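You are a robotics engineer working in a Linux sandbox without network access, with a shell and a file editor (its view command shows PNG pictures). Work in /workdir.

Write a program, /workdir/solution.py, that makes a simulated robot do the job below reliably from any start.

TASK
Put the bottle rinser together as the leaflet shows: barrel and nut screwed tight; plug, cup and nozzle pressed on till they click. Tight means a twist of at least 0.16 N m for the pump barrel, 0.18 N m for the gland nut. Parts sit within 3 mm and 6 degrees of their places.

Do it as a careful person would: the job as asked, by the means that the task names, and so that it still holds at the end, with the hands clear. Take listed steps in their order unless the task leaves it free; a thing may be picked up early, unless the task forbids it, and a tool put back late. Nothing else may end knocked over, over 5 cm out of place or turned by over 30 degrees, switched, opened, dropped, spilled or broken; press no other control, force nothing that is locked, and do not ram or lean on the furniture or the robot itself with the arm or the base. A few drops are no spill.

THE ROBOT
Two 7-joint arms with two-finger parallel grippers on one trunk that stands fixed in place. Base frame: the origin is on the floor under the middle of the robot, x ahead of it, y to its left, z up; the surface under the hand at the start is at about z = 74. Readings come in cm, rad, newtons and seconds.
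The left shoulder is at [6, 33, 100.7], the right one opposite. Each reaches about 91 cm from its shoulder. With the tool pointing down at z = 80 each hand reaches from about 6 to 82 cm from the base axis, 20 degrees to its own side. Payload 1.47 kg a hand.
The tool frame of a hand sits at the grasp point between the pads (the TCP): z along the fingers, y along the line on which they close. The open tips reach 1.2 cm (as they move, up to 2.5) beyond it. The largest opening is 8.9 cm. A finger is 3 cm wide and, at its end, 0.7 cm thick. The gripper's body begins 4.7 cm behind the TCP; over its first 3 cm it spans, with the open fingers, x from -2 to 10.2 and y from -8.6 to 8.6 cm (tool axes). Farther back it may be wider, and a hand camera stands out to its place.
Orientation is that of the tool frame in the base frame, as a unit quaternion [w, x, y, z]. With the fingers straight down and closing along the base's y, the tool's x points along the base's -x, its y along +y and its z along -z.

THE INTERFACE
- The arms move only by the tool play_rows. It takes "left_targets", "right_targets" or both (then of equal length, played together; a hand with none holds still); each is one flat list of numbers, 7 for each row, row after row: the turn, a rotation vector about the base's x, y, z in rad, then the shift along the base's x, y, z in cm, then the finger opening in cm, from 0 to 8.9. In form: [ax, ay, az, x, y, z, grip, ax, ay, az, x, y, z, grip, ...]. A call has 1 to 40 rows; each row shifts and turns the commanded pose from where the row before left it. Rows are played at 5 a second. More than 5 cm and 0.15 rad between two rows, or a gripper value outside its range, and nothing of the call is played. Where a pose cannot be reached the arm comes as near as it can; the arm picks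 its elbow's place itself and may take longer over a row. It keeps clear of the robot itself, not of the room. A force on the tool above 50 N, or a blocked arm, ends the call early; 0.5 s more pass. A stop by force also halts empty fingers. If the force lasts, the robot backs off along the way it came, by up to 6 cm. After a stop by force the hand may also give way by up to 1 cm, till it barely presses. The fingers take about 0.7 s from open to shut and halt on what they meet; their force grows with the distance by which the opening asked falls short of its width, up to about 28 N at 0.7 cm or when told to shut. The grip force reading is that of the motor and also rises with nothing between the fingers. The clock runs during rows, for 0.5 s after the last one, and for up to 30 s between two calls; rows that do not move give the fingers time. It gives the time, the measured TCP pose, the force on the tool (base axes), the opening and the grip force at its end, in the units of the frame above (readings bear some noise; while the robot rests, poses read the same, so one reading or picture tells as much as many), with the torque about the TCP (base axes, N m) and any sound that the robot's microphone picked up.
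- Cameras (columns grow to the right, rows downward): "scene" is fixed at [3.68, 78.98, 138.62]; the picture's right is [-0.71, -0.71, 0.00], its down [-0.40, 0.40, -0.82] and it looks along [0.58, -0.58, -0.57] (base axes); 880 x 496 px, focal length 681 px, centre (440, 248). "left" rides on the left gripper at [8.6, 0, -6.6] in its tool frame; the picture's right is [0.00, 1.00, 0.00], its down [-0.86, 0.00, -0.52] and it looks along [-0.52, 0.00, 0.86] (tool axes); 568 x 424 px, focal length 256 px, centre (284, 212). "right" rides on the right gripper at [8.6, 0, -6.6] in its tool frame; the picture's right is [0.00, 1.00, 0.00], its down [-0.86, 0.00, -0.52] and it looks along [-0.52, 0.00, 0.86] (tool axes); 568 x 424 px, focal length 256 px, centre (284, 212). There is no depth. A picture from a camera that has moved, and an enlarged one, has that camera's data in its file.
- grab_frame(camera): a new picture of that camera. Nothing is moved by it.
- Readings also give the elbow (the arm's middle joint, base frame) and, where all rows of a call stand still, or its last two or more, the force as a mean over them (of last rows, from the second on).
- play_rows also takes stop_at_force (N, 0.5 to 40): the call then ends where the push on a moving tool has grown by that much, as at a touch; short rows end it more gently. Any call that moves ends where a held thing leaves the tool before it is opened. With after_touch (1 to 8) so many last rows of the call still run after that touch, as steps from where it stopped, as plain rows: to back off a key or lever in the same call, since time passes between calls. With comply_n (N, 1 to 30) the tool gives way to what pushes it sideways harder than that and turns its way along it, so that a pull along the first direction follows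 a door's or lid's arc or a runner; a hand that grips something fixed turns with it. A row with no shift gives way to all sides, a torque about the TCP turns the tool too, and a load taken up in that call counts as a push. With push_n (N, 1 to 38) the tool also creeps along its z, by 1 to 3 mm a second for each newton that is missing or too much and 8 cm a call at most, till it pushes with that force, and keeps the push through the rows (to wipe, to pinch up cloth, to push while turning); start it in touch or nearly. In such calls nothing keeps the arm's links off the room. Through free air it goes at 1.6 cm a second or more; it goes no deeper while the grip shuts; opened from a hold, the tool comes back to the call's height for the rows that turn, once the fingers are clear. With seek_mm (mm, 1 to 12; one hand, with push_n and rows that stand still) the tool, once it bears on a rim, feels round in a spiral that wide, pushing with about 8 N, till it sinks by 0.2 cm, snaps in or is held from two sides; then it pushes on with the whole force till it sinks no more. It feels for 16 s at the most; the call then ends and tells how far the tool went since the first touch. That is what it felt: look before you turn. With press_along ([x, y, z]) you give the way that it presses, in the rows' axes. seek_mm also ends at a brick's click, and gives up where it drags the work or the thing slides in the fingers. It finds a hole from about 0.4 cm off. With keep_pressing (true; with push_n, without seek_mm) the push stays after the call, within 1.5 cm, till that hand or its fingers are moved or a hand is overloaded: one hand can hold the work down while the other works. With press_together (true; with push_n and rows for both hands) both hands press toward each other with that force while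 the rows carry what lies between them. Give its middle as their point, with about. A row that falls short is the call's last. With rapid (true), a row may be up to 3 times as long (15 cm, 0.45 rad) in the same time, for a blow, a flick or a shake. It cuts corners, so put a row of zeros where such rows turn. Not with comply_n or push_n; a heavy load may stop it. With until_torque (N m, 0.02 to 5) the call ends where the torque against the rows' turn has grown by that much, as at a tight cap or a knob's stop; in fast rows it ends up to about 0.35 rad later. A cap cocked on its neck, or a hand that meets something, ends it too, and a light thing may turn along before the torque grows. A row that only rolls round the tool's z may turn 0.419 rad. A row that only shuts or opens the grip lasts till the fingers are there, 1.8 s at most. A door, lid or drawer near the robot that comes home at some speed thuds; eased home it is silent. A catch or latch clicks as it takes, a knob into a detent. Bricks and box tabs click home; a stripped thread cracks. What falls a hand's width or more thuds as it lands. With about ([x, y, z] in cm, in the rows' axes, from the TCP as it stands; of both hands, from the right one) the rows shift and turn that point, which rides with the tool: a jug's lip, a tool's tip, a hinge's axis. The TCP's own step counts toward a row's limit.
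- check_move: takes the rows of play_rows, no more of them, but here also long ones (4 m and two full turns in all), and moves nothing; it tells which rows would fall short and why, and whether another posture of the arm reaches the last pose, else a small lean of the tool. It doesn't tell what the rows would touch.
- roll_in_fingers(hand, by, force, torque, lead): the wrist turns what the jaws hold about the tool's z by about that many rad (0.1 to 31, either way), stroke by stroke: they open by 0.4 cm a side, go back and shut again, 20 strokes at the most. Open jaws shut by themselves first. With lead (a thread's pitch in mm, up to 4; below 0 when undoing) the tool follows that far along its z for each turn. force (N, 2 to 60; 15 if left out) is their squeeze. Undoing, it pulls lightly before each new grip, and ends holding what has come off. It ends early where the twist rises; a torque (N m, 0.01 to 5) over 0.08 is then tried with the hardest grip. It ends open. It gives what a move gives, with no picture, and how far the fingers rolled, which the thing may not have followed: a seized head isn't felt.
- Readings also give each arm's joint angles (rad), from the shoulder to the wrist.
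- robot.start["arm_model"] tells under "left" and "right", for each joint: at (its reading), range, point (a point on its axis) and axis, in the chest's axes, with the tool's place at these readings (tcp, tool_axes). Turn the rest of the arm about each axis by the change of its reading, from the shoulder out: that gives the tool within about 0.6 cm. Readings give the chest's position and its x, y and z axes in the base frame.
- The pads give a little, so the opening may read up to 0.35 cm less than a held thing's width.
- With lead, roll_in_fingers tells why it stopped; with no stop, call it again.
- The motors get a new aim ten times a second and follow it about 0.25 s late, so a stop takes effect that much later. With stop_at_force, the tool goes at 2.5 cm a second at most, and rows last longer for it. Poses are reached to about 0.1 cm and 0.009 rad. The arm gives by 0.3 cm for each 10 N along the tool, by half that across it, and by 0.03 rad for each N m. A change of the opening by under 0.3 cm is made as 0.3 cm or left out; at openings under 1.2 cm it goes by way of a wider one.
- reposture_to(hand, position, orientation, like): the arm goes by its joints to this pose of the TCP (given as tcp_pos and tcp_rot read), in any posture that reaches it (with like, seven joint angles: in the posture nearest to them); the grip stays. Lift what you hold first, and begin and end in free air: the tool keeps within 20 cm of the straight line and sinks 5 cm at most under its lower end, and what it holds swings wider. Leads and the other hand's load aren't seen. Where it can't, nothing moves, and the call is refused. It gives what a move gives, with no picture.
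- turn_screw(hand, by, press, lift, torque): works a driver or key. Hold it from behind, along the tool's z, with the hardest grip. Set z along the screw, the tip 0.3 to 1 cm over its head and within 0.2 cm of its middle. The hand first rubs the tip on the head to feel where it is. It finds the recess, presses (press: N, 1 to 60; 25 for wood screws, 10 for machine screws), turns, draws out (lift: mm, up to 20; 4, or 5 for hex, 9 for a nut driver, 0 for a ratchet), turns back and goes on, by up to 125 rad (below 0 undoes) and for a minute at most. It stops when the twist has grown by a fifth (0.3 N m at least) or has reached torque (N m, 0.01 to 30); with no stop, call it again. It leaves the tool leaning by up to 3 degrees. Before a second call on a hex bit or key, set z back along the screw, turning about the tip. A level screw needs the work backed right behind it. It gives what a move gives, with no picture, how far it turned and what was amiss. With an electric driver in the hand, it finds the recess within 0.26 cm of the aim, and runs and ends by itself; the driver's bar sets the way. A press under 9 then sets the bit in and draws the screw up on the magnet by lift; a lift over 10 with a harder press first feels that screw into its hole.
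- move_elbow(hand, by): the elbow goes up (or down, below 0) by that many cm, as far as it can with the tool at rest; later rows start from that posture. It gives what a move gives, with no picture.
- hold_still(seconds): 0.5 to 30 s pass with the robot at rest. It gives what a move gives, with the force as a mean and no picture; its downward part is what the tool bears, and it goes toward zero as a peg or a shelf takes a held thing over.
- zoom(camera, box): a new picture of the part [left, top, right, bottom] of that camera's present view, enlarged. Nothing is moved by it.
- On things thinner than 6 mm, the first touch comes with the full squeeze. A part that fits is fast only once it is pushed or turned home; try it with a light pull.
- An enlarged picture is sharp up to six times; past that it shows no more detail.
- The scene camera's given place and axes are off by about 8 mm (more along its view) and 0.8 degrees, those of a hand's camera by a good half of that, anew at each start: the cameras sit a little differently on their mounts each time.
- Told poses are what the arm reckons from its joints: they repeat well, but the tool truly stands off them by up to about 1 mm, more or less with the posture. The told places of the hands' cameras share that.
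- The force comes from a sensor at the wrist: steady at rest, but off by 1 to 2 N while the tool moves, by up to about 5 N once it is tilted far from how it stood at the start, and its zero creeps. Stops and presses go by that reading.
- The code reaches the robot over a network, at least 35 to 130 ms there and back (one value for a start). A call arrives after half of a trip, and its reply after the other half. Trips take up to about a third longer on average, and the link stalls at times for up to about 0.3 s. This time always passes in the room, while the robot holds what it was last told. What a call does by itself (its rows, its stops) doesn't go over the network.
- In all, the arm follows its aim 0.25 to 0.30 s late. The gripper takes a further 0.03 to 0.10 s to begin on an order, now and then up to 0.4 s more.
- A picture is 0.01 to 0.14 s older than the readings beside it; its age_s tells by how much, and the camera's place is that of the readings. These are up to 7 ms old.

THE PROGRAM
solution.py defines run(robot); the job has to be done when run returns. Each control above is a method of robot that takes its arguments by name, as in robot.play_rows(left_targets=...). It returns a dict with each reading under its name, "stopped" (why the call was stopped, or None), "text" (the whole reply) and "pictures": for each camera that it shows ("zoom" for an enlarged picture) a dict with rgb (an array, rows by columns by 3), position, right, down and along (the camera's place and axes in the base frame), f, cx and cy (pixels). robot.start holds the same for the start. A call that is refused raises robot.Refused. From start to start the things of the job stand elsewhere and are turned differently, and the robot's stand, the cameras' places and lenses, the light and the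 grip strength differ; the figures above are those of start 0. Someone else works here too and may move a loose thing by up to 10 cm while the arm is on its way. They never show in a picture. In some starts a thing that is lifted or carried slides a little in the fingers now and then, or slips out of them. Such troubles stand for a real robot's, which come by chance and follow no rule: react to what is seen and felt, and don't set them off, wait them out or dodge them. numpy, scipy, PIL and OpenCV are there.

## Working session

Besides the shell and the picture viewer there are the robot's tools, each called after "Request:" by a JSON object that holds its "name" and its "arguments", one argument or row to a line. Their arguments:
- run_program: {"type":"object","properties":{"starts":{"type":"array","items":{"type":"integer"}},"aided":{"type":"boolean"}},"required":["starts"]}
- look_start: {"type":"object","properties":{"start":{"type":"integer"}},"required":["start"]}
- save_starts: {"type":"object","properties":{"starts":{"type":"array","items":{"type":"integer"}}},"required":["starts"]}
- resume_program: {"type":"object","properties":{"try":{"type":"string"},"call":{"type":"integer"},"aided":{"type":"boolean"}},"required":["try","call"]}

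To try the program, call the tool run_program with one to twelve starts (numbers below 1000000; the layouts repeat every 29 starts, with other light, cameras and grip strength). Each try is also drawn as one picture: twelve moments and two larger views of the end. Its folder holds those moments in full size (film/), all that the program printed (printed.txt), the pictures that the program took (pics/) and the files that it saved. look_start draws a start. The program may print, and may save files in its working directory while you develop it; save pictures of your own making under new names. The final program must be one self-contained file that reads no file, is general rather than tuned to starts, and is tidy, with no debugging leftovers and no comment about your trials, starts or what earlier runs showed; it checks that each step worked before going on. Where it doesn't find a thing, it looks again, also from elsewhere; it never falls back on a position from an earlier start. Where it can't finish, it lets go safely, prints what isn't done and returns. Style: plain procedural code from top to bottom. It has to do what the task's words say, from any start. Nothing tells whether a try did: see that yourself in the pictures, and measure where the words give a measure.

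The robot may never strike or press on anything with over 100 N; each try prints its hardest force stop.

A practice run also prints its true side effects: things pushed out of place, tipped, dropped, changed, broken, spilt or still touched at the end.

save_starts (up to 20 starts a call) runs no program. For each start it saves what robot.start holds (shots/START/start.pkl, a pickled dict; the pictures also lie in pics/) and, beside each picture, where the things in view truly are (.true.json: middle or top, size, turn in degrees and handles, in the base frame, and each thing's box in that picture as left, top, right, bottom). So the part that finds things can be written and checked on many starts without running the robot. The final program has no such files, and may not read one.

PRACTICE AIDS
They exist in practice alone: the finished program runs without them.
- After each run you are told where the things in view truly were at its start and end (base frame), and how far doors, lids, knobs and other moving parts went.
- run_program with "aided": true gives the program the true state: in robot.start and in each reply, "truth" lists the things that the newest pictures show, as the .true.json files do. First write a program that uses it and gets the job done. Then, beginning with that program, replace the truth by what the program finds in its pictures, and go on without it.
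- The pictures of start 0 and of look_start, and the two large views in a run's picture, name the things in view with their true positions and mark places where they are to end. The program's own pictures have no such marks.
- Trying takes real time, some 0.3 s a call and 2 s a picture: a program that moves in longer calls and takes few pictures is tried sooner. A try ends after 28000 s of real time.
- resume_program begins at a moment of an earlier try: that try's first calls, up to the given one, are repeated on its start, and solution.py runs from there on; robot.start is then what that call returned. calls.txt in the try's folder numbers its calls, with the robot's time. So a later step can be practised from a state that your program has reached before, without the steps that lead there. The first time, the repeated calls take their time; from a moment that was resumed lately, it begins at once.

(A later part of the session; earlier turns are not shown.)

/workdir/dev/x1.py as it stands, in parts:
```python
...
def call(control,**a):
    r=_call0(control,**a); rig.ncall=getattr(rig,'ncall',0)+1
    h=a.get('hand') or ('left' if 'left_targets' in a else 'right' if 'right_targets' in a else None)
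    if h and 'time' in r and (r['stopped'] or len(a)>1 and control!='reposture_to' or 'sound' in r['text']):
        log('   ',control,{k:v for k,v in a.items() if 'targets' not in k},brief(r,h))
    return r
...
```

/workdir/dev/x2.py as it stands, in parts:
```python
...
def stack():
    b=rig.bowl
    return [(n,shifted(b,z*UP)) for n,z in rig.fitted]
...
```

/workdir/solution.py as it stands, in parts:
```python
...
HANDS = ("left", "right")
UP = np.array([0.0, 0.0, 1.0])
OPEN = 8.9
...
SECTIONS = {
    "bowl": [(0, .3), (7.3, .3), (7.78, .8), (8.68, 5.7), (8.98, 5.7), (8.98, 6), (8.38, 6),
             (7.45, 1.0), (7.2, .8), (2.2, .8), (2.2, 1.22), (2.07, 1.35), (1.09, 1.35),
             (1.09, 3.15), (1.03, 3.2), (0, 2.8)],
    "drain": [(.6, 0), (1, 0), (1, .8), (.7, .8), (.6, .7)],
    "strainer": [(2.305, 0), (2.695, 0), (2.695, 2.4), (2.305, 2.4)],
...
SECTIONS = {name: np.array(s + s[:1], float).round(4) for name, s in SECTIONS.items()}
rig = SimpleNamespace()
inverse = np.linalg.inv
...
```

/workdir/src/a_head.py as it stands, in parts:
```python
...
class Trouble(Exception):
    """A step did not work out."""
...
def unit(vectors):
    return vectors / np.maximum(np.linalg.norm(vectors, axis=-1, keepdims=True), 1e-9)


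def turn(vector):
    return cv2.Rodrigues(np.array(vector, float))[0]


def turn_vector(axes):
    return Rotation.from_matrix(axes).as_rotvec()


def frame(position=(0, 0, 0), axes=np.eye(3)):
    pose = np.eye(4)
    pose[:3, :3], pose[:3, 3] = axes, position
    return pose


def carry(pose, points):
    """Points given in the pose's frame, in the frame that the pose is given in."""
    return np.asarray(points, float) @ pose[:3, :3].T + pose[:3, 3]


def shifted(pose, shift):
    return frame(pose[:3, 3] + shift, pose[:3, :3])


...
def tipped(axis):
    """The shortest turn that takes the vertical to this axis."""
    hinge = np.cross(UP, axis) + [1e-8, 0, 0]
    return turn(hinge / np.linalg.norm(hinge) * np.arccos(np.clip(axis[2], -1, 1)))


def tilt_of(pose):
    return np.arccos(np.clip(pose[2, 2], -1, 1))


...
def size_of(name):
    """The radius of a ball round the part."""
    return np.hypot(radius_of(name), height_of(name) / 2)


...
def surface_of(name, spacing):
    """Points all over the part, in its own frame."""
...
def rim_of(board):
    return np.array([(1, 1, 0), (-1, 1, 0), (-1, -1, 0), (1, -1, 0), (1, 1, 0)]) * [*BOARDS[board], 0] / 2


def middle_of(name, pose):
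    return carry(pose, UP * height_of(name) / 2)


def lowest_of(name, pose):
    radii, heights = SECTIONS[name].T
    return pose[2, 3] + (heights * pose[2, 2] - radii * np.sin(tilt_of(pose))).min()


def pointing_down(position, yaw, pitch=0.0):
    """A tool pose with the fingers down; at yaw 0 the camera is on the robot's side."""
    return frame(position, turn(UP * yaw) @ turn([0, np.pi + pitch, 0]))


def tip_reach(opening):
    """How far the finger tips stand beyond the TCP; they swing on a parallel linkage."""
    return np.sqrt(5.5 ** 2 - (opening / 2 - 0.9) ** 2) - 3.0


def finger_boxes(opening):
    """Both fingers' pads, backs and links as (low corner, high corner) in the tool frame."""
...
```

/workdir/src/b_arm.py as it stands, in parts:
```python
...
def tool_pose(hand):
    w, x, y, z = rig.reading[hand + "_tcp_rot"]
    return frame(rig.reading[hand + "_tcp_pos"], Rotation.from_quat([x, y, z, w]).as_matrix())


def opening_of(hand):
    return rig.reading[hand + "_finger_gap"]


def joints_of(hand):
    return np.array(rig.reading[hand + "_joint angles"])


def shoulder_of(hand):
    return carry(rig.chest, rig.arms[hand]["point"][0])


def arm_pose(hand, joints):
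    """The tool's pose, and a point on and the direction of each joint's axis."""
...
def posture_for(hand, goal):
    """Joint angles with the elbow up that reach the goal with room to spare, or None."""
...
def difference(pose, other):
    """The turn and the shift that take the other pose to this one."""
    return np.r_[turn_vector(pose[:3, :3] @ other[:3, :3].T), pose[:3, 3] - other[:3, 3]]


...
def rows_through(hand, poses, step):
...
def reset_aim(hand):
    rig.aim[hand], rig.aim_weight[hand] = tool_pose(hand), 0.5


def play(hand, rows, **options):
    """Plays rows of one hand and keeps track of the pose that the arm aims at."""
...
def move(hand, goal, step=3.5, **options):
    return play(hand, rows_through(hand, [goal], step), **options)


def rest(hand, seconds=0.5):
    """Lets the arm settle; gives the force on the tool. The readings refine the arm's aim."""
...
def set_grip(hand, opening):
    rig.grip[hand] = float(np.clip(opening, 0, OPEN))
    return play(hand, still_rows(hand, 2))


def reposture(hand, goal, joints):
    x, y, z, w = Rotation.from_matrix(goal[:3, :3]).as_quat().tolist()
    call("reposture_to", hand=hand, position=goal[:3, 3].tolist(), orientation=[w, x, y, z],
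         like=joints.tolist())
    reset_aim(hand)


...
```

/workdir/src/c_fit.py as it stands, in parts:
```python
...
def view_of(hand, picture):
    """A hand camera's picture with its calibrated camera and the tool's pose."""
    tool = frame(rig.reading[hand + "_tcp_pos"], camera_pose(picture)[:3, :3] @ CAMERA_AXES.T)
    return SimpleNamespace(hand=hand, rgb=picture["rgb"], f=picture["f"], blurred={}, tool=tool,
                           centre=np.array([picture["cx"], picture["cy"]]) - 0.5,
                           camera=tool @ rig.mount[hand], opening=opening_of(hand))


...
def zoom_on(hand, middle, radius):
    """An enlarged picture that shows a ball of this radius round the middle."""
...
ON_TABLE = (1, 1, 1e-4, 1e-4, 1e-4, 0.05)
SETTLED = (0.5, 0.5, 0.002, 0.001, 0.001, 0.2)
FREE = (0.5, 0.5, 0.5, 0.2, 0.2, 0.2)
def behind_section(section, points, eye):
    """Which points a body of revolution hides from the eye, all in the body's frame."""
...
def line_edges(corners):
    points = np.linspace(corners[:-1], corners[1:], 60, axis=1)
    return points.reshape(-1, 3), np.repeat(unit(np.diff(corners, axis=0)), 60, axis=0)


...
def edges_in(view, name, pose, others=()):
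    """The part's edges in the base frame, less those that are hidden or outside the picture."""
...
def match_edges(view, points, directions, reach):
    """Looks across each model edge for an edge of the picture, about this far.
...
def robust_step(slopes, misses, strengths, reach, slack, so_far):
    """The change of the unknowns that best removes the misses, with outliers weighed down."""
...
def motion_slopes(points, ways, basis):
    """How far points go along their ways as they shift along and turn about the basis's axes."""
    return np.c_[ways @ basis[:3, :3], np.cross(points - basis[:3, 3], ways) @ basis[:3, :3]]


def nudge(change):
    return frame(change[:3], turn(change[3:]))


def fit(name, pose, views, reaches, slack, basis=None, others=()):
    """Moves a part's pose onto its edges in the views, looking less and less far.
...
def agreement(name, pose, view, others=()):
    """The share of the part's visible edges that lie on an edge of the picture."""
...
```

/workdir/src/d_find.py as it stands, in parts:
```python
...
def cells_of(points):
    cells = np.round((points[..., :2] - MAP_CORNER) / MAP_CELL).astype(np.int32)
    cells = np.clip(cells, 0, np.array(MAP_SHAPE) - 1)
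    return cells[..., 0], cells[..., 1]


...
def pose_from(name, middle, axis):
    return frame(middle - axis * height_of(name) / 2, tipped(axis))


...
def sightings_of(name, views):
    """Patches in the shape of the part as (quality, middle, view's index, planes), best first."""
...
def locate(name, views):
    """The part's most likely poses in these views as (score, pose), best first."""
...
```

View /workdir/tmp/sheet.jpg

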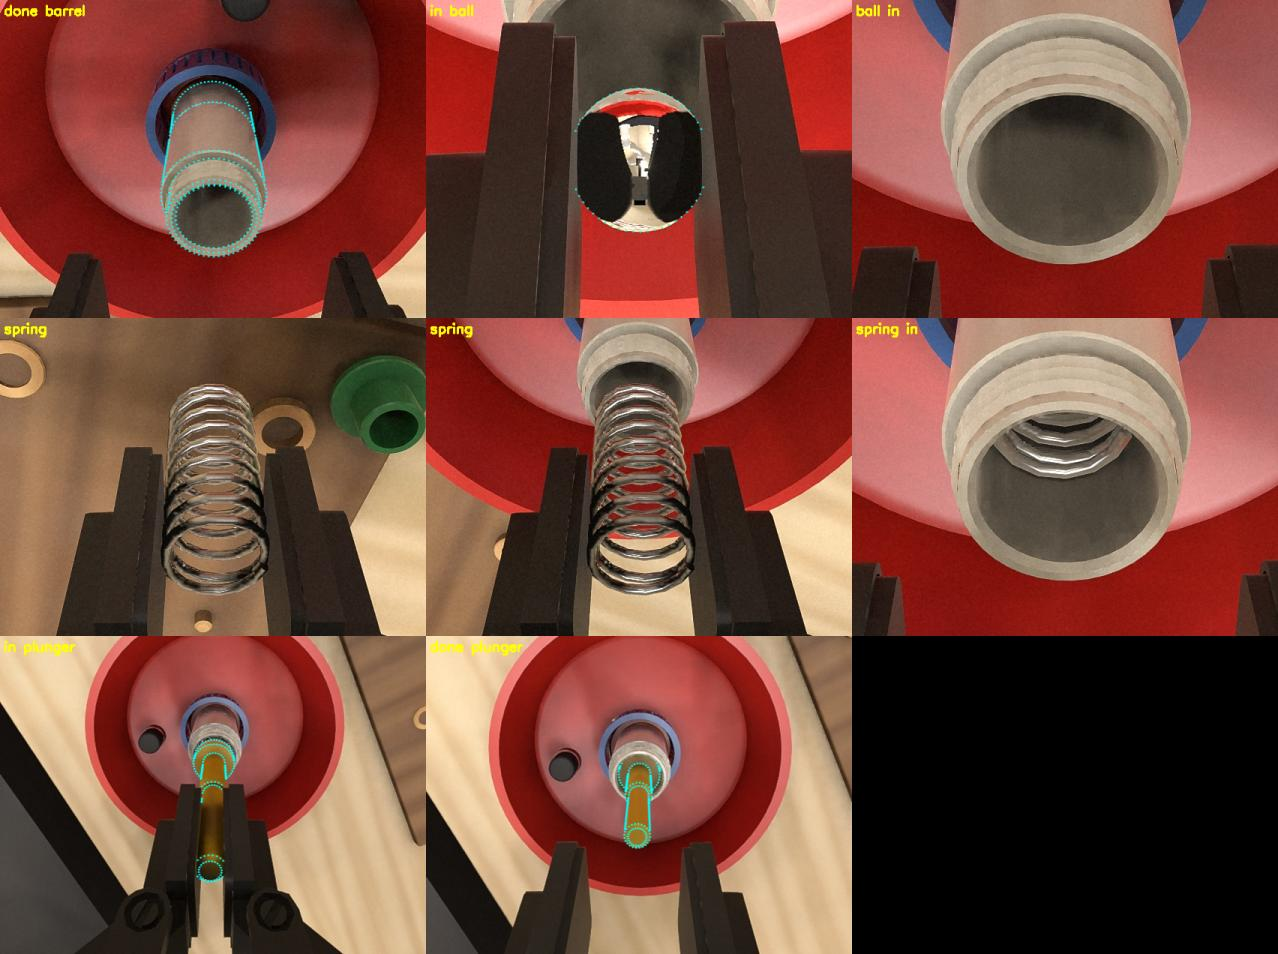

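```bash
cd /workdir && cat > src/e_room.py <<'E'


# ---------------------------------------------------------------- keeping clear of things

BODY_BOXES = np.array([[(-2.4, -5, -13), (3, 5, -4.7)], [(6.5, -2.2, -10), (11, 2.2, -5.4)],
                       [(2, -1.5, -18), (9, 1.5, -8)], [(-4.8, -4.8, -32), (4.8, 4.8, -13)]])
YAWS = np.arange(24) * np.pi / 12


def hand_boxes(opening):
    return np.concatenate([finger_boxes(opening), BODY_BOXES])


@cache
def hand_points(opening):
    """Points all over the hand in the tool frame, closest together on the fingers."""
    clouds = []
    for low, high in hand_boxes(opening):
        spacing = np.clip(-0.2 * high[2], 0.35, 1.6)
        steps = [np.linspace(a, b, int((b - a) / spacing) + 2) for a, b in zip(low, high)]
        points = np.stack(np.meshgrid(*steps), axis=-1).reshape(-1, 3)
        clouds.append(points[((points == low) | (points == high)).any(axis=1)])
    return np.concatenate(clouds)


def points_of(name, pose):
    return carry(pose, surface_of(name, 0.2 + 0.05 * size_of(name)))


def obstacles(but=None):
    return np.concatenate([points_of(*thing) for thing in things(but)] + [np.zeros((0, 3))])


def clearance(tool, opening, points):
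    """How far the hand stays from the furniture and from these points, up to 0.6 cm."""
    local = hand_points(round(opening, 1))
    hand = carry(tool, local) + np.outer(np.where(local[:, 2] > -1, 0.12, -0.4), UP)
    hand = hand[(hand[:, 2] < TABLE + 3) | (hand[:, 0] > rig.leaflet[0, 3] - 8)]
    room = 0.0
    for margin in (0.15, 0.35, 0.6):
        if (hand[:, 2] < rig.ground[cells_of(hand + margin * CIRCLE[::8, None])]).any():
            break
        room = margin
    near = carry(inverse(tool), points)
    near = near[(np.abs(near - [3, 0, -14]) < [9, 9.5, 18]).all(axis=1), None]
    boxes = hand_boxes(opening)
    outside = np.maximum(boxes[:, 0] - near, near - boxes[:, 1]).clip(0)
    return np.linalg.norm(outside, axis=2).min(initial=room)


def rise_needed(points, margin=1.5):
    """How far these points must rise to pass over everything; below 0 if they could sink."""
    rise = (rig.ground[cells_of(points + [margin, 0, 0])] - points[:, 2]).max()
    for name, pose in things():
        middle, cloud = middle_of(name, pose), points_of(name, pose)
        radius = np.linalg.norm(cloud[:, :2] - middle[:2], axis=1).max()
        over = np.linalg.norm(points[:, :2] - middle[:2], axis=1) < radius + margin
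        rise = max(rise, cloud[:, 2].max() - points[over, 2].min(initial=1e3))
    return rise + margin


def moving_points(hand):
    """Points of the hand and of what it holds, in the tool frame."""
    clouds = [hand_points(round(opening, 1))[::5] for opening in (opening_of(hand), rig.grip[hand])]
    return np.concatenate(clouds + ([points_of(*rig.held[hand])] if rig.held[hand] else []))


def way_over(hand, goal, joints):
    """Poses that lead up, across over everything and down to the goal.

    The wrist turns the way that its joints allow, and does so well in front of the leaflet.
    """
    start, first, cloud = rig.aim[hand], joints_of(hand), moving_points(hand)
    distance = np.linalg.norm((goal - start)[:2, 3])
    count = int(max(np.abs(joints - first).max() / 0.25, distance / 3)) + 1
    shares = np.linspace(0, 1, count + 1)
    axes = [start[:3, :3]] + [arm_pose(hand, first + share * (joints - first))[0][:3, :3]
                              for share in shares[1:-1]] + [goal[:3, :3]]
    line = [frame(start[:3, 3] + share * (goal - start)[:3, 3], turned)
            for share, turned in zip(shares, axes)]
    ways = []
    for limit in (200, 66, 56):
        way = [start] + [shifted(pose, [min(limit - pose[0, 3], 0), 0, 0]) for pose in line] + [goal]
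        level = max(pose[2, 3] + rise_needed(carry(pose, cloud)) for pose in way)
        if distance > 6:
            level = max(level, TABLE + 9 - min((cloud @ turned[2]).min() for turned in axes))
        ways.append((level - 0.02 * min(limit, 76), way, level))
        if level < TABLE + 17:
            break
    _, way, level = min(ways, key=lambda option: option[0])
    way = [shifted(pose, UP * max(level - pose[2, 3], 0)) for pose in way]
    return [pose for pose, last in zip(way, [start] + way) if np.abs(pose - last).max() > 1e-3]


def go(hand, poses, step=3.5, **options):
    """A move that must not be stopped."""
    if poses and play(hand, rows_through(hand, poses, step), **options)["stopped"]:
        raise Trouble(f"the {hand} hand was stopped: {rig.reading['stopped']}")


def travel(hand, goal):
    """Takes the hand and what it holds to the goal; the other hand makes room first."""
    if rig.working not in (None, hand):
        park(rig.working)
    rig.working = hand
    joints = posture_for(hand, goal)
    if joints is None:
        raise Trouble(f"the {hand} hand can't reach a pose")
    way = way_over(hand, goal, joints)
    go(hand, way, 3.0 if rig.held[hand] else 4.5)
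    over = way[-1] if way else goal
    if np.linalg.norm(difference(tool_pose(hand), over) * np.repeat([15, 1], 3)) > 3:
        rise(hand, TABLE + 26)
        reposture(hand, shifted(over, UP * max(TABLE + 26 - over[2, 3], 0)), joints)
    if np.abs(rig.aim[hand] - goal).max() > 1e-3:
        go(hand, [goal], 2.5)


def rise(hand, level):
    go(hand, [shifted(rig.aim[hand], UP * max(level - rig.aim[hand][2, 3], 0))], 2.5)


def parking_pose(hand):
    return pointing_down([28, 42 * SIDE[hand], TABLE + 26], 1.4 * SIDE[hand])


def park(hand):
    rig.working = None
    travel(hand, parking_pose(hand))
    rig.working = None


def effort(hand, tool):
    """A rough price for holding the tool so: far out, across, turned round or after a change."""
    away = carry(tool, [0, 0, -24.7]) - shoulder_of(hand)
    facing = unit(away[:2]) @ unit(tool[:2, 0])
    return (max(np.linalg.norm(away) - 62, 0) / 30 + max(-SIDE[hand] * tool[1, 3] - 5, 0) / 15
            + 0.1 * (1 - facing) + 0.5 * (facing < -0.85) + 0.3 * (rig.working not in (None, hand)))


def cheapest_first(options, surcharge):
    """Yields options, given as (price, ...), by their price plus a surcharge that is slow to
    work out; a surcharge of None rules an option out."""
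    queue = sorted((option[0], index, False) for index, option in enumerate(options))
    while queue:
        price, index, final = heapq.heappop(queue)
        if final:
            yield options[index][1:]
        elif (more := surcharge(*options[index][1:])) is not None:
            heapq.heappush(queue, (price + more, index, True))


def approach_of(tool):
    """The way that is nearest to straight up and slides the pads along themselves."""
    return unit(UP - tool[2, 1] * tool[:3, 1])


def tightness(hand, tool, openings, points):
    """A price for how narrowly the hand gets to this pose, or None if it doesn't."""
    room = 1.0
    for back in (0, 1, 2.5, 5):
        room = min(room, clearance(shifted(tool, back * approach_of(tool)), openings[0], points))
        if room < 0.1:
            return None
    if clearance(tool, openings[1], np.zeros((0, 3))) < 0.1 or posture_for(hand, tool) is None:
        return None
    return 3 * max(0.45 - room, 0)
E
cat > src/f_look.py <<'E'


# ---------------------------------------------------------------- looking round

def close_up(hand, name, pose, spare=0.8):
    return zoom_on(hand, middle_of(name, pose), 1.1 * size_of(name) + spare)


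def wide_view(hand):
    """The camera's whole view, put together from four enlarged quarters."""
    half = rig.picture_size[hand] / 2
    boxes = [np.r_[half * corner, half * corner + half] for corner in ((0, 0), (1, 0), (0, 1), (1, 1))]
    tiles = [view_of(hand, call("zoom", camera=hand, box=box.tolist())["pictures"]["zoom"])
             for box in boxes]
    tiles[0].rgb = np.vstack([np.hstack([tile.rgb for tile in tiles[k:k + 2]]) for k in (0, 2)])
    return tiles[0]


def survey():
    """Views of the whole table, each time from another line."""
    x, height = ((57, 26), (42, 30), (64, 28))[rig.surveys % 3]
    rig.surveys += 1
    views = []
    for hand, stops in (("left", (44, 22, 0)), ("right", (-2, -24))):
        for y in stops:
            rig.grip[hand] = OPEN
            travel(hand, pointing_down([x, y, TABLE + height], SIDE[hand] * np.pi / 2))
            rest(hand)
            views.append(wide_view(hand))
    return views


def look_pose(hand, point, yaw, pitches, distance):
    """A pose in free air that points the camera at the point, as (price, tool, joints), or None."""
    for price, pitch in enumerate(pitches):
        tool = pointing_down((0, 0, 0), yaw, pitch)
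        camera = tool @ rig.mount[hand]
        tool = shifted(tool, point - distance * camera[:3, 2] - camera[:3, 3])
        lift = max(rise_needed(carry(tool, hand_points(OPEN)[::5]), 2), TABLE + 15 - tool[2, 3], 0)
        tool = shifted(tool, lift * UP)
        joints = posture_for(hand, tool) if lift < 9 else None
        if joints is not None:
            return 0.2 * price + 0.03 * lift + effort(hand, tool), tool, joints
    return None


def hidden_share(name, pose, eye):
    points = points_of(name, pose)
    points = points[::len(points) // 40 + 1]
    hidden = np.zeros(len(points), bool)
    for other, other_pose in things(name):
        if np.linalg.norm((other_pose - pose)[:2, 3]) < 25:
            to_other = inverse(other_pose)
            hidden |= behind_section(SECTIONS[other], carry(to_other, points), carry(to_other, eye))
    return hidden.mean()


def two_looks(name, pose, distance=25):
    """A hand and two poses of it that show the part freely from two sides."""
    pairs, middle = [], middle_of(name, pose)
    for hand in HANDS:
        looks = []
        for yaw in YAWS[::2] + np.random.uniform(0, 0.5) if SIDE[hand] * middle[1] > -18 else ():
            if look := look_pose(hand, middle, yaw, (0, 0.25, -0.25, -0.45), distance):
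                price, tool, joints = look
                price += 2 * hidden_share(name, pose, (tool @ rig.mount[hand])[:3, 3])
                looks.append((price, yaw, joints[6], tool))
        for first, second in permutations(looks, 2):
            turning = abs(first[2] - joints_of(hand)[6]) + abs(second[2] - first[2]) + abs(second[2])
            price = first[0] + second[0] + np.cos(first[1] - second[1]) ** 2 + 0.04 * turning
            pairs.append((price, hand, (first[3], second[3])))
    if not pairs:
        raise Trouble(f"no hand can look at the {name}")
    return min(pairs, key=lambda pair: pair[0])[1:]


def look_from(hand, tool):
    rig.grip[hand] = OPEN
    travel(hand, tool)
    rest(hand)


def taken_by_other(name, pose, claimed):
    """Whether a sighting is only another part, whose place is known."""
    middle = middle_of(name, pose)
    return any(np.linalg.norm(middle - middle_of(other, place)) < max(1.2, 0.4 * size_of(other))
               for other, place in claimed if other not in (name, "bowl"))


def find_parts(views):
    """Notes where the parts that aren't fitted lie, and other places where they might."""
    wanted = [name for name in COLOURS if name not in rig.fitted and name != "bowl"]
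    rig.loose = {name: pose for name, pose in rig.loose.items() if name == "bowl"}
    rig.guesses = {name: [] for name in COLOURS}
    for names in ([name for name in wanted if name != "ball"], {"ball"} & set(wanted)):
        found = [(score, name, pose) for name in names for score, pose in locate(name, views)]
        for score, name, pose in sorted(found, key=lambda sighting: -sighting[0]):
            if name not in rig.loose and not taken_by_other(name, pose, things()):
                rig.loose[name] = pose
            else:
                rig.guesses[name].append(pose)


def find_bowl(views):
    """The bowl's pose from the outline of its colour."""
    sightings = sightings_of("bowl", views)
    if not sightings:
        raise Trouble("the bowl is not in sight")
    return frame([*sightings[0][1][:2], TABLE])


def take_stock():
    """Looks over the whole table for the bowl and the loose parts."""
    views = survey()
    bowl = fit("bowl", find_bowl(views), views, (0.6, 0.3, 0.12), ON_TABLE, others=things("bowl"))
    if "bowl" in rig.fitted:
        rig.bowl = bowl
    else:
        rig.loose["bowl"] = bowl
    find_parts(views)


def look_closely(name, guess):
    """Two close views of a place; gives them if they show the part, and notes its pose."""
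    for _ in range(2):
        hand, tools = two_looks(name, guess)
        views = []
        for tool in tools:
            look_from(hand, tool)
            views.append(close_up(hand, name, guess, 2.2))
        found = [(score, pose) for score, pose in locate(name, views)
                 if not taken_by_other(name, pose, things())]
        if not found:
            return None
        score, pose = found[0]
        centred = np.linalg.norm(middle_of(name, pose) - middle_of(name, guess)) < 2.2
        if centred and score > 0.3:
            rig.loose[name] = pose
            return views
        if centred:
            return None
        guess = pose
    return None


def seek(name):
    """Close views of a loose part, wherever it has got to."""
    for surveys_left in (3, 2, 1, 0):
        guesses = [rig.loose[name]] if name in rig.loose else []
        for guess in guesses + (rig.guesses[name][:2] if surveys_left < 3 else []):
            if views := look_closely(name, guess):
                return views
        if surveys_left:
            take_stock()
    raise Lost(f"the {name} is nowhere to be seen")


def see_bowl(hand):
    """Refits the bowl to a new picture from where the hand is."""
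    others = things("bowl") + ([(rig.held[hand][0], held_pose(hand))] if rig.held[hand] else [])
    view = close_up(hand, "bowl", rig.bowl, 0)
    bowl = fit("bowl", rig.bowl, [view], (0.4, 0.2, 0.1, 0.05), STANDING, others=others)
    if agreement("bowl", bowl, view, others) < 0.3:
        view = zoom_on(hand, rig.bowl[:3, 3], 40)
        bowl = fit("bowl", find_bowl([view]), [view], (0.8, 0.4, 0.2, 0.1), STANDING)
        if agreement("bowl", bowl, view) < 0.3:
            raise Trouble("the bowl is not where it was")
    rig.bowl = bowl
    return view


# ---------------------------------------------------------------- calibrating the hand cameras

def calibration_views(hand, bowl, count):
    middle, looks = middle_of("bowl", bowl), []
    for index, yaw in enumerate(YAWS):
        pitches = ((0, -0.25, -0.45), (-0.25, 0, -0.45), (0.3, 0, -0.25))[index % 3]
        if look := look_pose(hand, middle, yaw, pitches, (24, 31)[index % 2]):
            looks.append(look)
    looks.sort(key=lambda look: look[2][6] * np.sign(-joints_of(hand)[6] or 1))
    if len(looks) < 3:
        raise Trouble(f"the {hand} hand can't look at the bowl")
    views = []
    for index in np.unique(np.linspace(0, len(looks) - 1, count).round().astype(int)):
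        look_from(hand, looks[index][1])
        views.append(close_up(hand, "bowl", bowl, 1.5))
    return views


def remount(hand, mount, views):
    rig.mount[hand] = mount
    for view in views:
        view.camera = view.tool @ rig.mount[view.hand]


def calibrate(hand, bowl, count):
    """Finds how the camera truly sits on the hand from views of the bowl; gives the bowl's pose."""
    views, mount = calibration_views(hand, bowl, count), rig.mount[hand]
    slopes, places = [[0, 0, 0, 0, 0, 3], *(0.03 * np.eye(6)[:3])], [3 * TABLE, 0, 0, 0]
    for view in views:
        for _, middle, _, _ in sightings_of("bowl", [view])[:1]:
            alone = fit("bowl", pose_from("bowl", middle, UP), [view], (0.5, 0.25, 0.1), UPRIGHT)
            slopes += np.c_[-view.camera[:3, :3], np.eye(3)].tolist()
            places += alone[:3, 3].tolist()
    rough = np.linalg.lstsq(np.array(slopes), np.array(places), rcond=None)[0]
    total = np.r_[rough[:3], 0, 0, 0, rough[3:] - [*rough[3:5], TABLE]]
    slack = np.array([0.6, 0.6, 0.6, 0.01, 0.01, 0.01, 1, 1, 0.02])
    for reach in np.repeat([0.5, 0.25, 0.12, 0.06, 0.05], 2):
        remount(hand, mount @ nudge(total[:6]), views)
        bowl = frame([*rough[3:5], TABLE] + total[6:])
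        matches = []
        for view in views:
            points, directions = edges_in(view, "bowl", bowl)
            ways, misses, strengths = match_edges(view, points, directions, reach)
            matches.append((np.c_[-motion_slopes(points, ways, view.camera), ways], misses, strengths))
        total += robust_step(*map(np.concatenate, zip(*matches)), reach, slack, total)
    if min(agreement("bowl", bowl, view) for view in views) < 0.35:
        rig.mount[hand] = mount
        raise Trouble(f"the {hand} camera's views of the bowl don't agree")
    return bowl
E
cat > src/g_handle.py <<'E'


# ---------------------------------------------------------------- taking and putting down

# Width between the pads, height of the gripped point, its depth behind the finger tips, and
# the tool's pitches against the part with which it can be fitted.
GRIPS = {"bowl": (2.18, 2.4, 0.8, (0, 0.2)), "strainer": (5.39, 1.6, 0.8, (0, 0.25, -0.25)),
         "plug": (1.8, 1.55, 0.55, (0,)), "seal": (3.6, 0.25, 0.22, (0,)),
         "barrel": (3.42, 4.7, 1.5, (0,)), "ball": (1.4, 0.7, 0.45, (0,)),
         "spring": (2.15, 3.75, 0.75, (0,)), "plunger": (0.89, 7.8, 1.6, (0, 0.25, -0.25, 0.45)),
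         "bush": (1.81, 1.75, 0.45, (0,)), "nut": (4.2, 1.2, 0.4, (0,)),
         "grid": (5.5, 1.75, 0.33, (-0.65,)), "cup": (5.4, 3.1, 0.5, (0, 0.2)),
         "nozzle": (1.7, 1.1, 0.6, (0,))}
# Heights at which a part may be gripped just to turn it over or to bring it nearer.
SPARE_LEVELS = {"strainer": (1.2, 2.0), "plug": (1.5, 2.05), "seal": (0.25,), "barrel": (3.75, 5.0),
                "ball": (0.7,), "spring": (2.25, 3.3), "plunger": (5.8,), "bush": (1.6, 1.95),
                "nut": (0.8, 1.3), "grid": (1.75,), "cup": (3.05,), "nozzle": (0.9, 1.55), "bowl": ()}
SQUEEZED_TO = {"seal": 2.8, "spring": 1.8}
LEANS = (-0.66, 1.02)


def hold_of(name, pitch, level, aside, depth):
    """The part's pose in the tool frame when the pads take it across its axis."""
    axes = pointing_down((0, 0, 0), 0, pitch)[:3, :3].T
    return frame([aside, 0, tip_reach(GRIPS[name][0]) - depth], axes) @ frame(-level * UP)


def pitch_of(held):
    return np.arctan2(held[0, 2], -held[2, 2])


def fitting_holds(name):
    _, level, depth, pitches = GRIPS[name]
    return [(abs(pitch), hold_of(name, pitch, level, 0.9 * (name == "grid"), depth))
            for pitch in pitches]


def spare_holds(name, pitches):
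    return [(0.3 * index + 0.4 * abs(aside) + 0.5 * (0.9 - depth), hold_of(name, pitch, level, aside, depth))
            for index, level in enumerate(SPARE_LEVELS[name]) for pitch in pitches
            for aside in (0, -0.65, 0.65, -1.05, 1.05) for depth in (0.9, 0.5, 0.22)]


def openings_for(name):
    width = GRIPS[name][0]
    return width + 1.2, SQUEEZED_TO.get(name, width)


def tips_stay_up(name, pose, tool):
    """Whether the finger tips stay above the level that the part lies on."""
    shut = openings_for(name)[1]
    tips = carry(tool, [(x, y * (shut / 2 + 0.7), tip_reach(shut)) for x in (-1.5, 1.5) for y in (-1, 1)])
    return tips[:, 2].min() > lowest_of(name, pose) - 0.05


def grasps_of(name, pose, holds):
    """Yields the ways to take a part with one of these holds as (hand, held, tool), best first."""
    level = turn(UP * np.arctan2(pose[1, 2], pose[0, 2])) @ turn([0, tilt_of(pose), 0])
    spun = [frame(pose[:3, 3], level @ turn(UP * spin)) for spin in YAWS]
    points, options = np.r_[obstacles(name), points_of(name, pose)], []
    for price, held in holds:
        for tool in np.array(spun) @ inverse(held):
            lean, roll = np.arccos(np.clip(-tool[2, 2], -1, 1)), abs(tool[2, 1])
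            if lean < LEANS[1] and roll < 0.55 and tips_stay_up(name, pose, tool):
                options += [(price + 0.4 * lean + roll + effort(hand, tool), hand, held, tool)
                            for hand in HANDS if within_reach(hand, tool)]
    return cheapest_first(options, lambda hand, _, tool: tightness(hand, tool, openings_for(name), points))


def free_spots(name, hand):
    """Two places on the bare table in front of the hand, as far from everything as can be."""
    points = np.concatenate([obstacles(name)[::5]] + [carry(pose, line_edges(rim_of(board))[0])
                                                      for board, pose in rig.boards.items()])
    spots = np.array([(x, y * SIDE[hand], TABLE) for x in (34, 37, 40, 43) for y in range(2, 32, 2)])
    room = np.linalg.norm(spots[:, None, :2] - points[:, :2], axis=2).min(axis=1) - size_of(name)
    score = np.minimum(room, 7) - 0.05 * np.abs(spots[:, :2] - [40, 20 * SIDE[hand]]).sum(axis=1)
    return [spots[index] for index in np.argsort(-score)[:4:3] if room[index] > 1]


def places_for(name, hand, held, lean):
    """Yields tool poses of this lean that put the held part on a free spot, best first."""
    points, options = obstacles(name), []
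    level = pointing_down((0, 0, 0), 0, lean)
    if not LEANS[0] <= lean <= LEANS[1] or not tips_stay_up(name, level @ held, level):
        return iter(())
    for index, spot in enumerate(free_spots(name, hand)):
        for yaw in YAWS:
            tool = pointing_down((0, 0, 0), yaw, lean)
            below = [*middle_of(name, tool @ held)[:2], lowest_of(name, tool @ held)]
            tool = shifted(tool, spot - below)
            options.append((0.5 * index + effort(hand, tool), tool))
    found = cheapest_first(options, lambda tool: tightness(hand, tool, openings_for(name), points))
    return (tool for tool, in found)


def plan_standing(name, pose):
    """A grasp of the part and a pose that then stands it on a free spot, or None."""
    pitches = (0, 0.25, -0.25, 0.45, -0.45, 0.62, -0.62, 0.8, 0.96)
    holds = [(price + 0.3 * abs(pitch_of(held)), held) for price, held in spare_holds(name, pitches)
             if tips_stay_up(name, np.eye(4), inverse(held))]
    for hand, held, tool in islice(grasps_of(name, pose, fitting_holds(name) + holds), 12):
        for place in places_for(name, hand, held, pitch_of(held)):
            return hand, held, tool, place
    return None


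def plan_laying(name, pose):
    """A grasp of the part and a pose that lays it down so that it can be stood up next."""
    tilt = tilt_of(pose)
    pitches = [sign * tilt + lean for sign in (-1, 1) for lean in (0, 0.3, -0.3, 0.6, -0.6, 0.95)]
    lying = tilt if 0.8 < tilt < 1.9 else np.pi / 2
    for hand, held, tool in islice(grasps_of(name, pose, spare_holds(name, pitches)), 30):
        leans = [(pitch_of(held) + sign * lying + np.pi) % (2 * np.pi) - np.pi for sign in (-1, 1)]
        for lean in sorted(leans, key=abs):
            for place in islice(places_for(name, hand, held, lean), 0, 24, 3):
                if tilt > 1.9 or plan_standing(name, place @ held):
                    return hand, held, tool, place
    return None


def held_pose(hand):
    return tool_pose(hand) @ rig.held[hand][1]


def see_held(hand):
    """Checks that the part is still between the pads, and refits its pose there."""
    name, held = rig.held[hand]
    width = GRIPS[name][0]
    if name != "seal" and abs(opening_of(hand) - width + 0.1) > (0.2 if name == "spring" else 0.4):
        raise Trouble(f"the {name} is not held as it should be")
    if name == "bowl":
        return
    view = close_up(hand, name, held_pose(hand))
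    squash = np.diag([1, opening_of(hand) / width if name == "seal" else 1, 1, 1])
    gripped = view.tool @ frame([0, 0, tip_reach(width) - 0.5])
    best = (0,)
    for slide, swing in ((0, 0), (0.5, 0), (0, 0.2), (0, -0.2), (0.5, 0.2), (0.5, -0.2), (1, 0)):
        guess = gripped @ frame(axes=turn([0, swing, 0])) @ inverse(gripped) @ view.tool @ squash @ held
        pose = fit(name, shifted(guess, -slide * UP), [view], (0.2, 0.1, 0.05, 0.03),
                   (0.3, 0.05, 0.2, 0.005, 0.08, 1e-4), basis=gripped)
        best = max(best, (agreement(name, pose, view) - 0.05 * bool(slide or swing), pose), key=lambda b: b[0])
        if best[0] > 0.5 or name in ("spring", "ball"):
            break
    if best[0] > 0.25:
        fitted = inverse(squash) @ inverse(view.tool) @ best[1]
        rig.held[hand] = name, frame(fitted[:3, 3], turn(turn_vector(fitted[:3, :3])))
    elif name not in ("spring", "ball"):
        raise Trouble(f"the {name} is not seen between the fingers")


def take(name, hand, held, tool, views):
    """Grips a loose part and lifts it a little."""
    pose, (wide, shut) = rig.loose[name], openings_for(name)
    top = points_of(name, pose)[:, 2].max() if name != "bowl" else TABLE + 6
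    back = approach_of(tool) * max(top + 2 - carry(tool, hand_points(round(shut, 1)))[:, 2].min(), 2)
    rig.grip[hand] = min(wide + 2, OPEN)
    travel(hand, shifted(tool, back))
    rest(hand)
    if name not in ("spring", "ball"):
        view, others = close_up(hand, name, pose), things(name)
        again = fit(name, pose, views + [view], (0.12, 0.06), SETTLED if tilt_of(pose) < 0.02 else FREE,
                    others=others)
        if agreement(name, again, view, others) < 0.25:
            raise Trouble(f"the {name} is no longer where it was")
        tool, pose = again @ inverse(pose) @ tool, again
    rig.grip[hand] = wide
    go(hand, [shifted(tool, back)] * 3)
    move(hand, tool, 1.0, stop_at_force=6)
    rest(hand)
    if np.linalg.norm((tool_pose(hand) - tool)[:3, 3]) > 0.45:
        raise Trouble(f"the fingers met something on their way to the {name}")
    held = inverse(tool_pose(hand)) @ pose
    held = frame(-carry(held, GRIPS[name][1] * UP) * [0, 1, 0]) @ held
    set_grip(hand, SQUEEZED_TO.get(name, 0))
    if name != "seal" and abs(opening_of(hand) - GRIPS[name][0] + 0.1) > 0.45:
        raise Trouble(f"the fingers did not close on the {name}")
    rig.held[hand] = name, held
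    del rig.loose[name]
    go(hand, [shifted(rig.aim[hand], 2.5 * approach_of(tool))], 0.7)
    rest(hand)
    see_held(hand)


def release(hand, opening, lift):
    """Lets the part go, first only loosely so that the pads still guide it, and draws back."""
    name = rig.held[hand][0]
    rig.held[hand] = None
    if name != "seal":
        set_grip(hand, GRIPS[name][0] + 0.4)
    set_grip(hand, opening)
    go(hand, [shifted(rig.aim[hand], lift * approach_of(rig.aim[hand]))], 1.5)


def put_down(hand, place):
    """Sets the held part on the table from about this pose of the tool."""
    name = rig.held[hand][0]
    travel(hand, shifted(place, 2.5 * UP))
    rest(hand)
    see_held(hand)
    held = rig.held[hand][1]
    if tilt_of(place @ held) < 0.3:
        place = upright_over(held, (place @ held)[:3, 3], place)
    place = shifted(place, UP * (TABLE - lowest_of(name, place @ held)))
    go(hand, [shifted(place, 0.7 * UP)], 1.0)
    move(hand, shifted(place, -UP * (0.03 if name == "seal" else 0.3)), 0.2, stop_at_force=2.5)
    rest(hand)
    rig.loose[name] = held_pose(hand)
    release(hand, openings_for(name)[0] + 0.6, 3)


def upright_over(held, target, like):
    """The tool pose nearest to the given one that holds the part upright with its foot there."""
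    tool = frame(axes=tipped((like @ held)[:3, 2]).T @ like[:3, :3])
    return shifted(tool, target - (tool @ held)[:3, 3])


def fetch(name):
    """Gets the part into a hand, ready to be fitted; stands it up first if it has to."""
    for _ in range(5):
        views = seek(name)
        pose = rig.loose[name]
        for hand, held, tool in grasps_of(name, pose, fitting_holds(name)):
            take(name, hand, held, tool, views)
            return hand
        plan = plan_standing(name, pose) or plan_laying(name, pose)
        if not plan:
            raise Trouble(f"the fingers can't get at the {name}")
        take(name, *plan[:3], views)
        put_down(plan[0], plan[3])
    raise Trouble(f"the {name} won't stand up")


def free_hands():
    """After a mishap: puts down what is still held, lets go and lifts the hand clear."""
    hand = rig.working
    if hand is None:
        return
    reset_aim(hand)
    if rig.held[hand] and opening_of(hand) > rig.grip[hand] + 0.15:
        name, held = rig.held[hand]
        now = np.arctan2(rig.aim[hand][2, 0], -rig.aim[hand][2, 2])
        for place in chain(*(places_for(name, hand, held, lean) for lean in (pitch_of(held), now))):
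            try:
                put_down(hand, place)
            except Trouble:
                reset_aim(hand)
            break
    if rig.held[hand]:
        rig.loose.pop(rig.held[hand][0], None)
    rig.held[hand] = None
    if rig.grip[hand] < opening_of(hand) - 0.15 or rig.reading[hand + "_finger_force"] > 3:
        set_grip(hand, opening_of(hand) + 1)
    for _ in range(2):
        move(hand, shifted(rig.aim[hand], UP * max(TABLE + 23 - rig.aim[hand][2, 3], 0)), 2)
E
```

```text
(no output)
```

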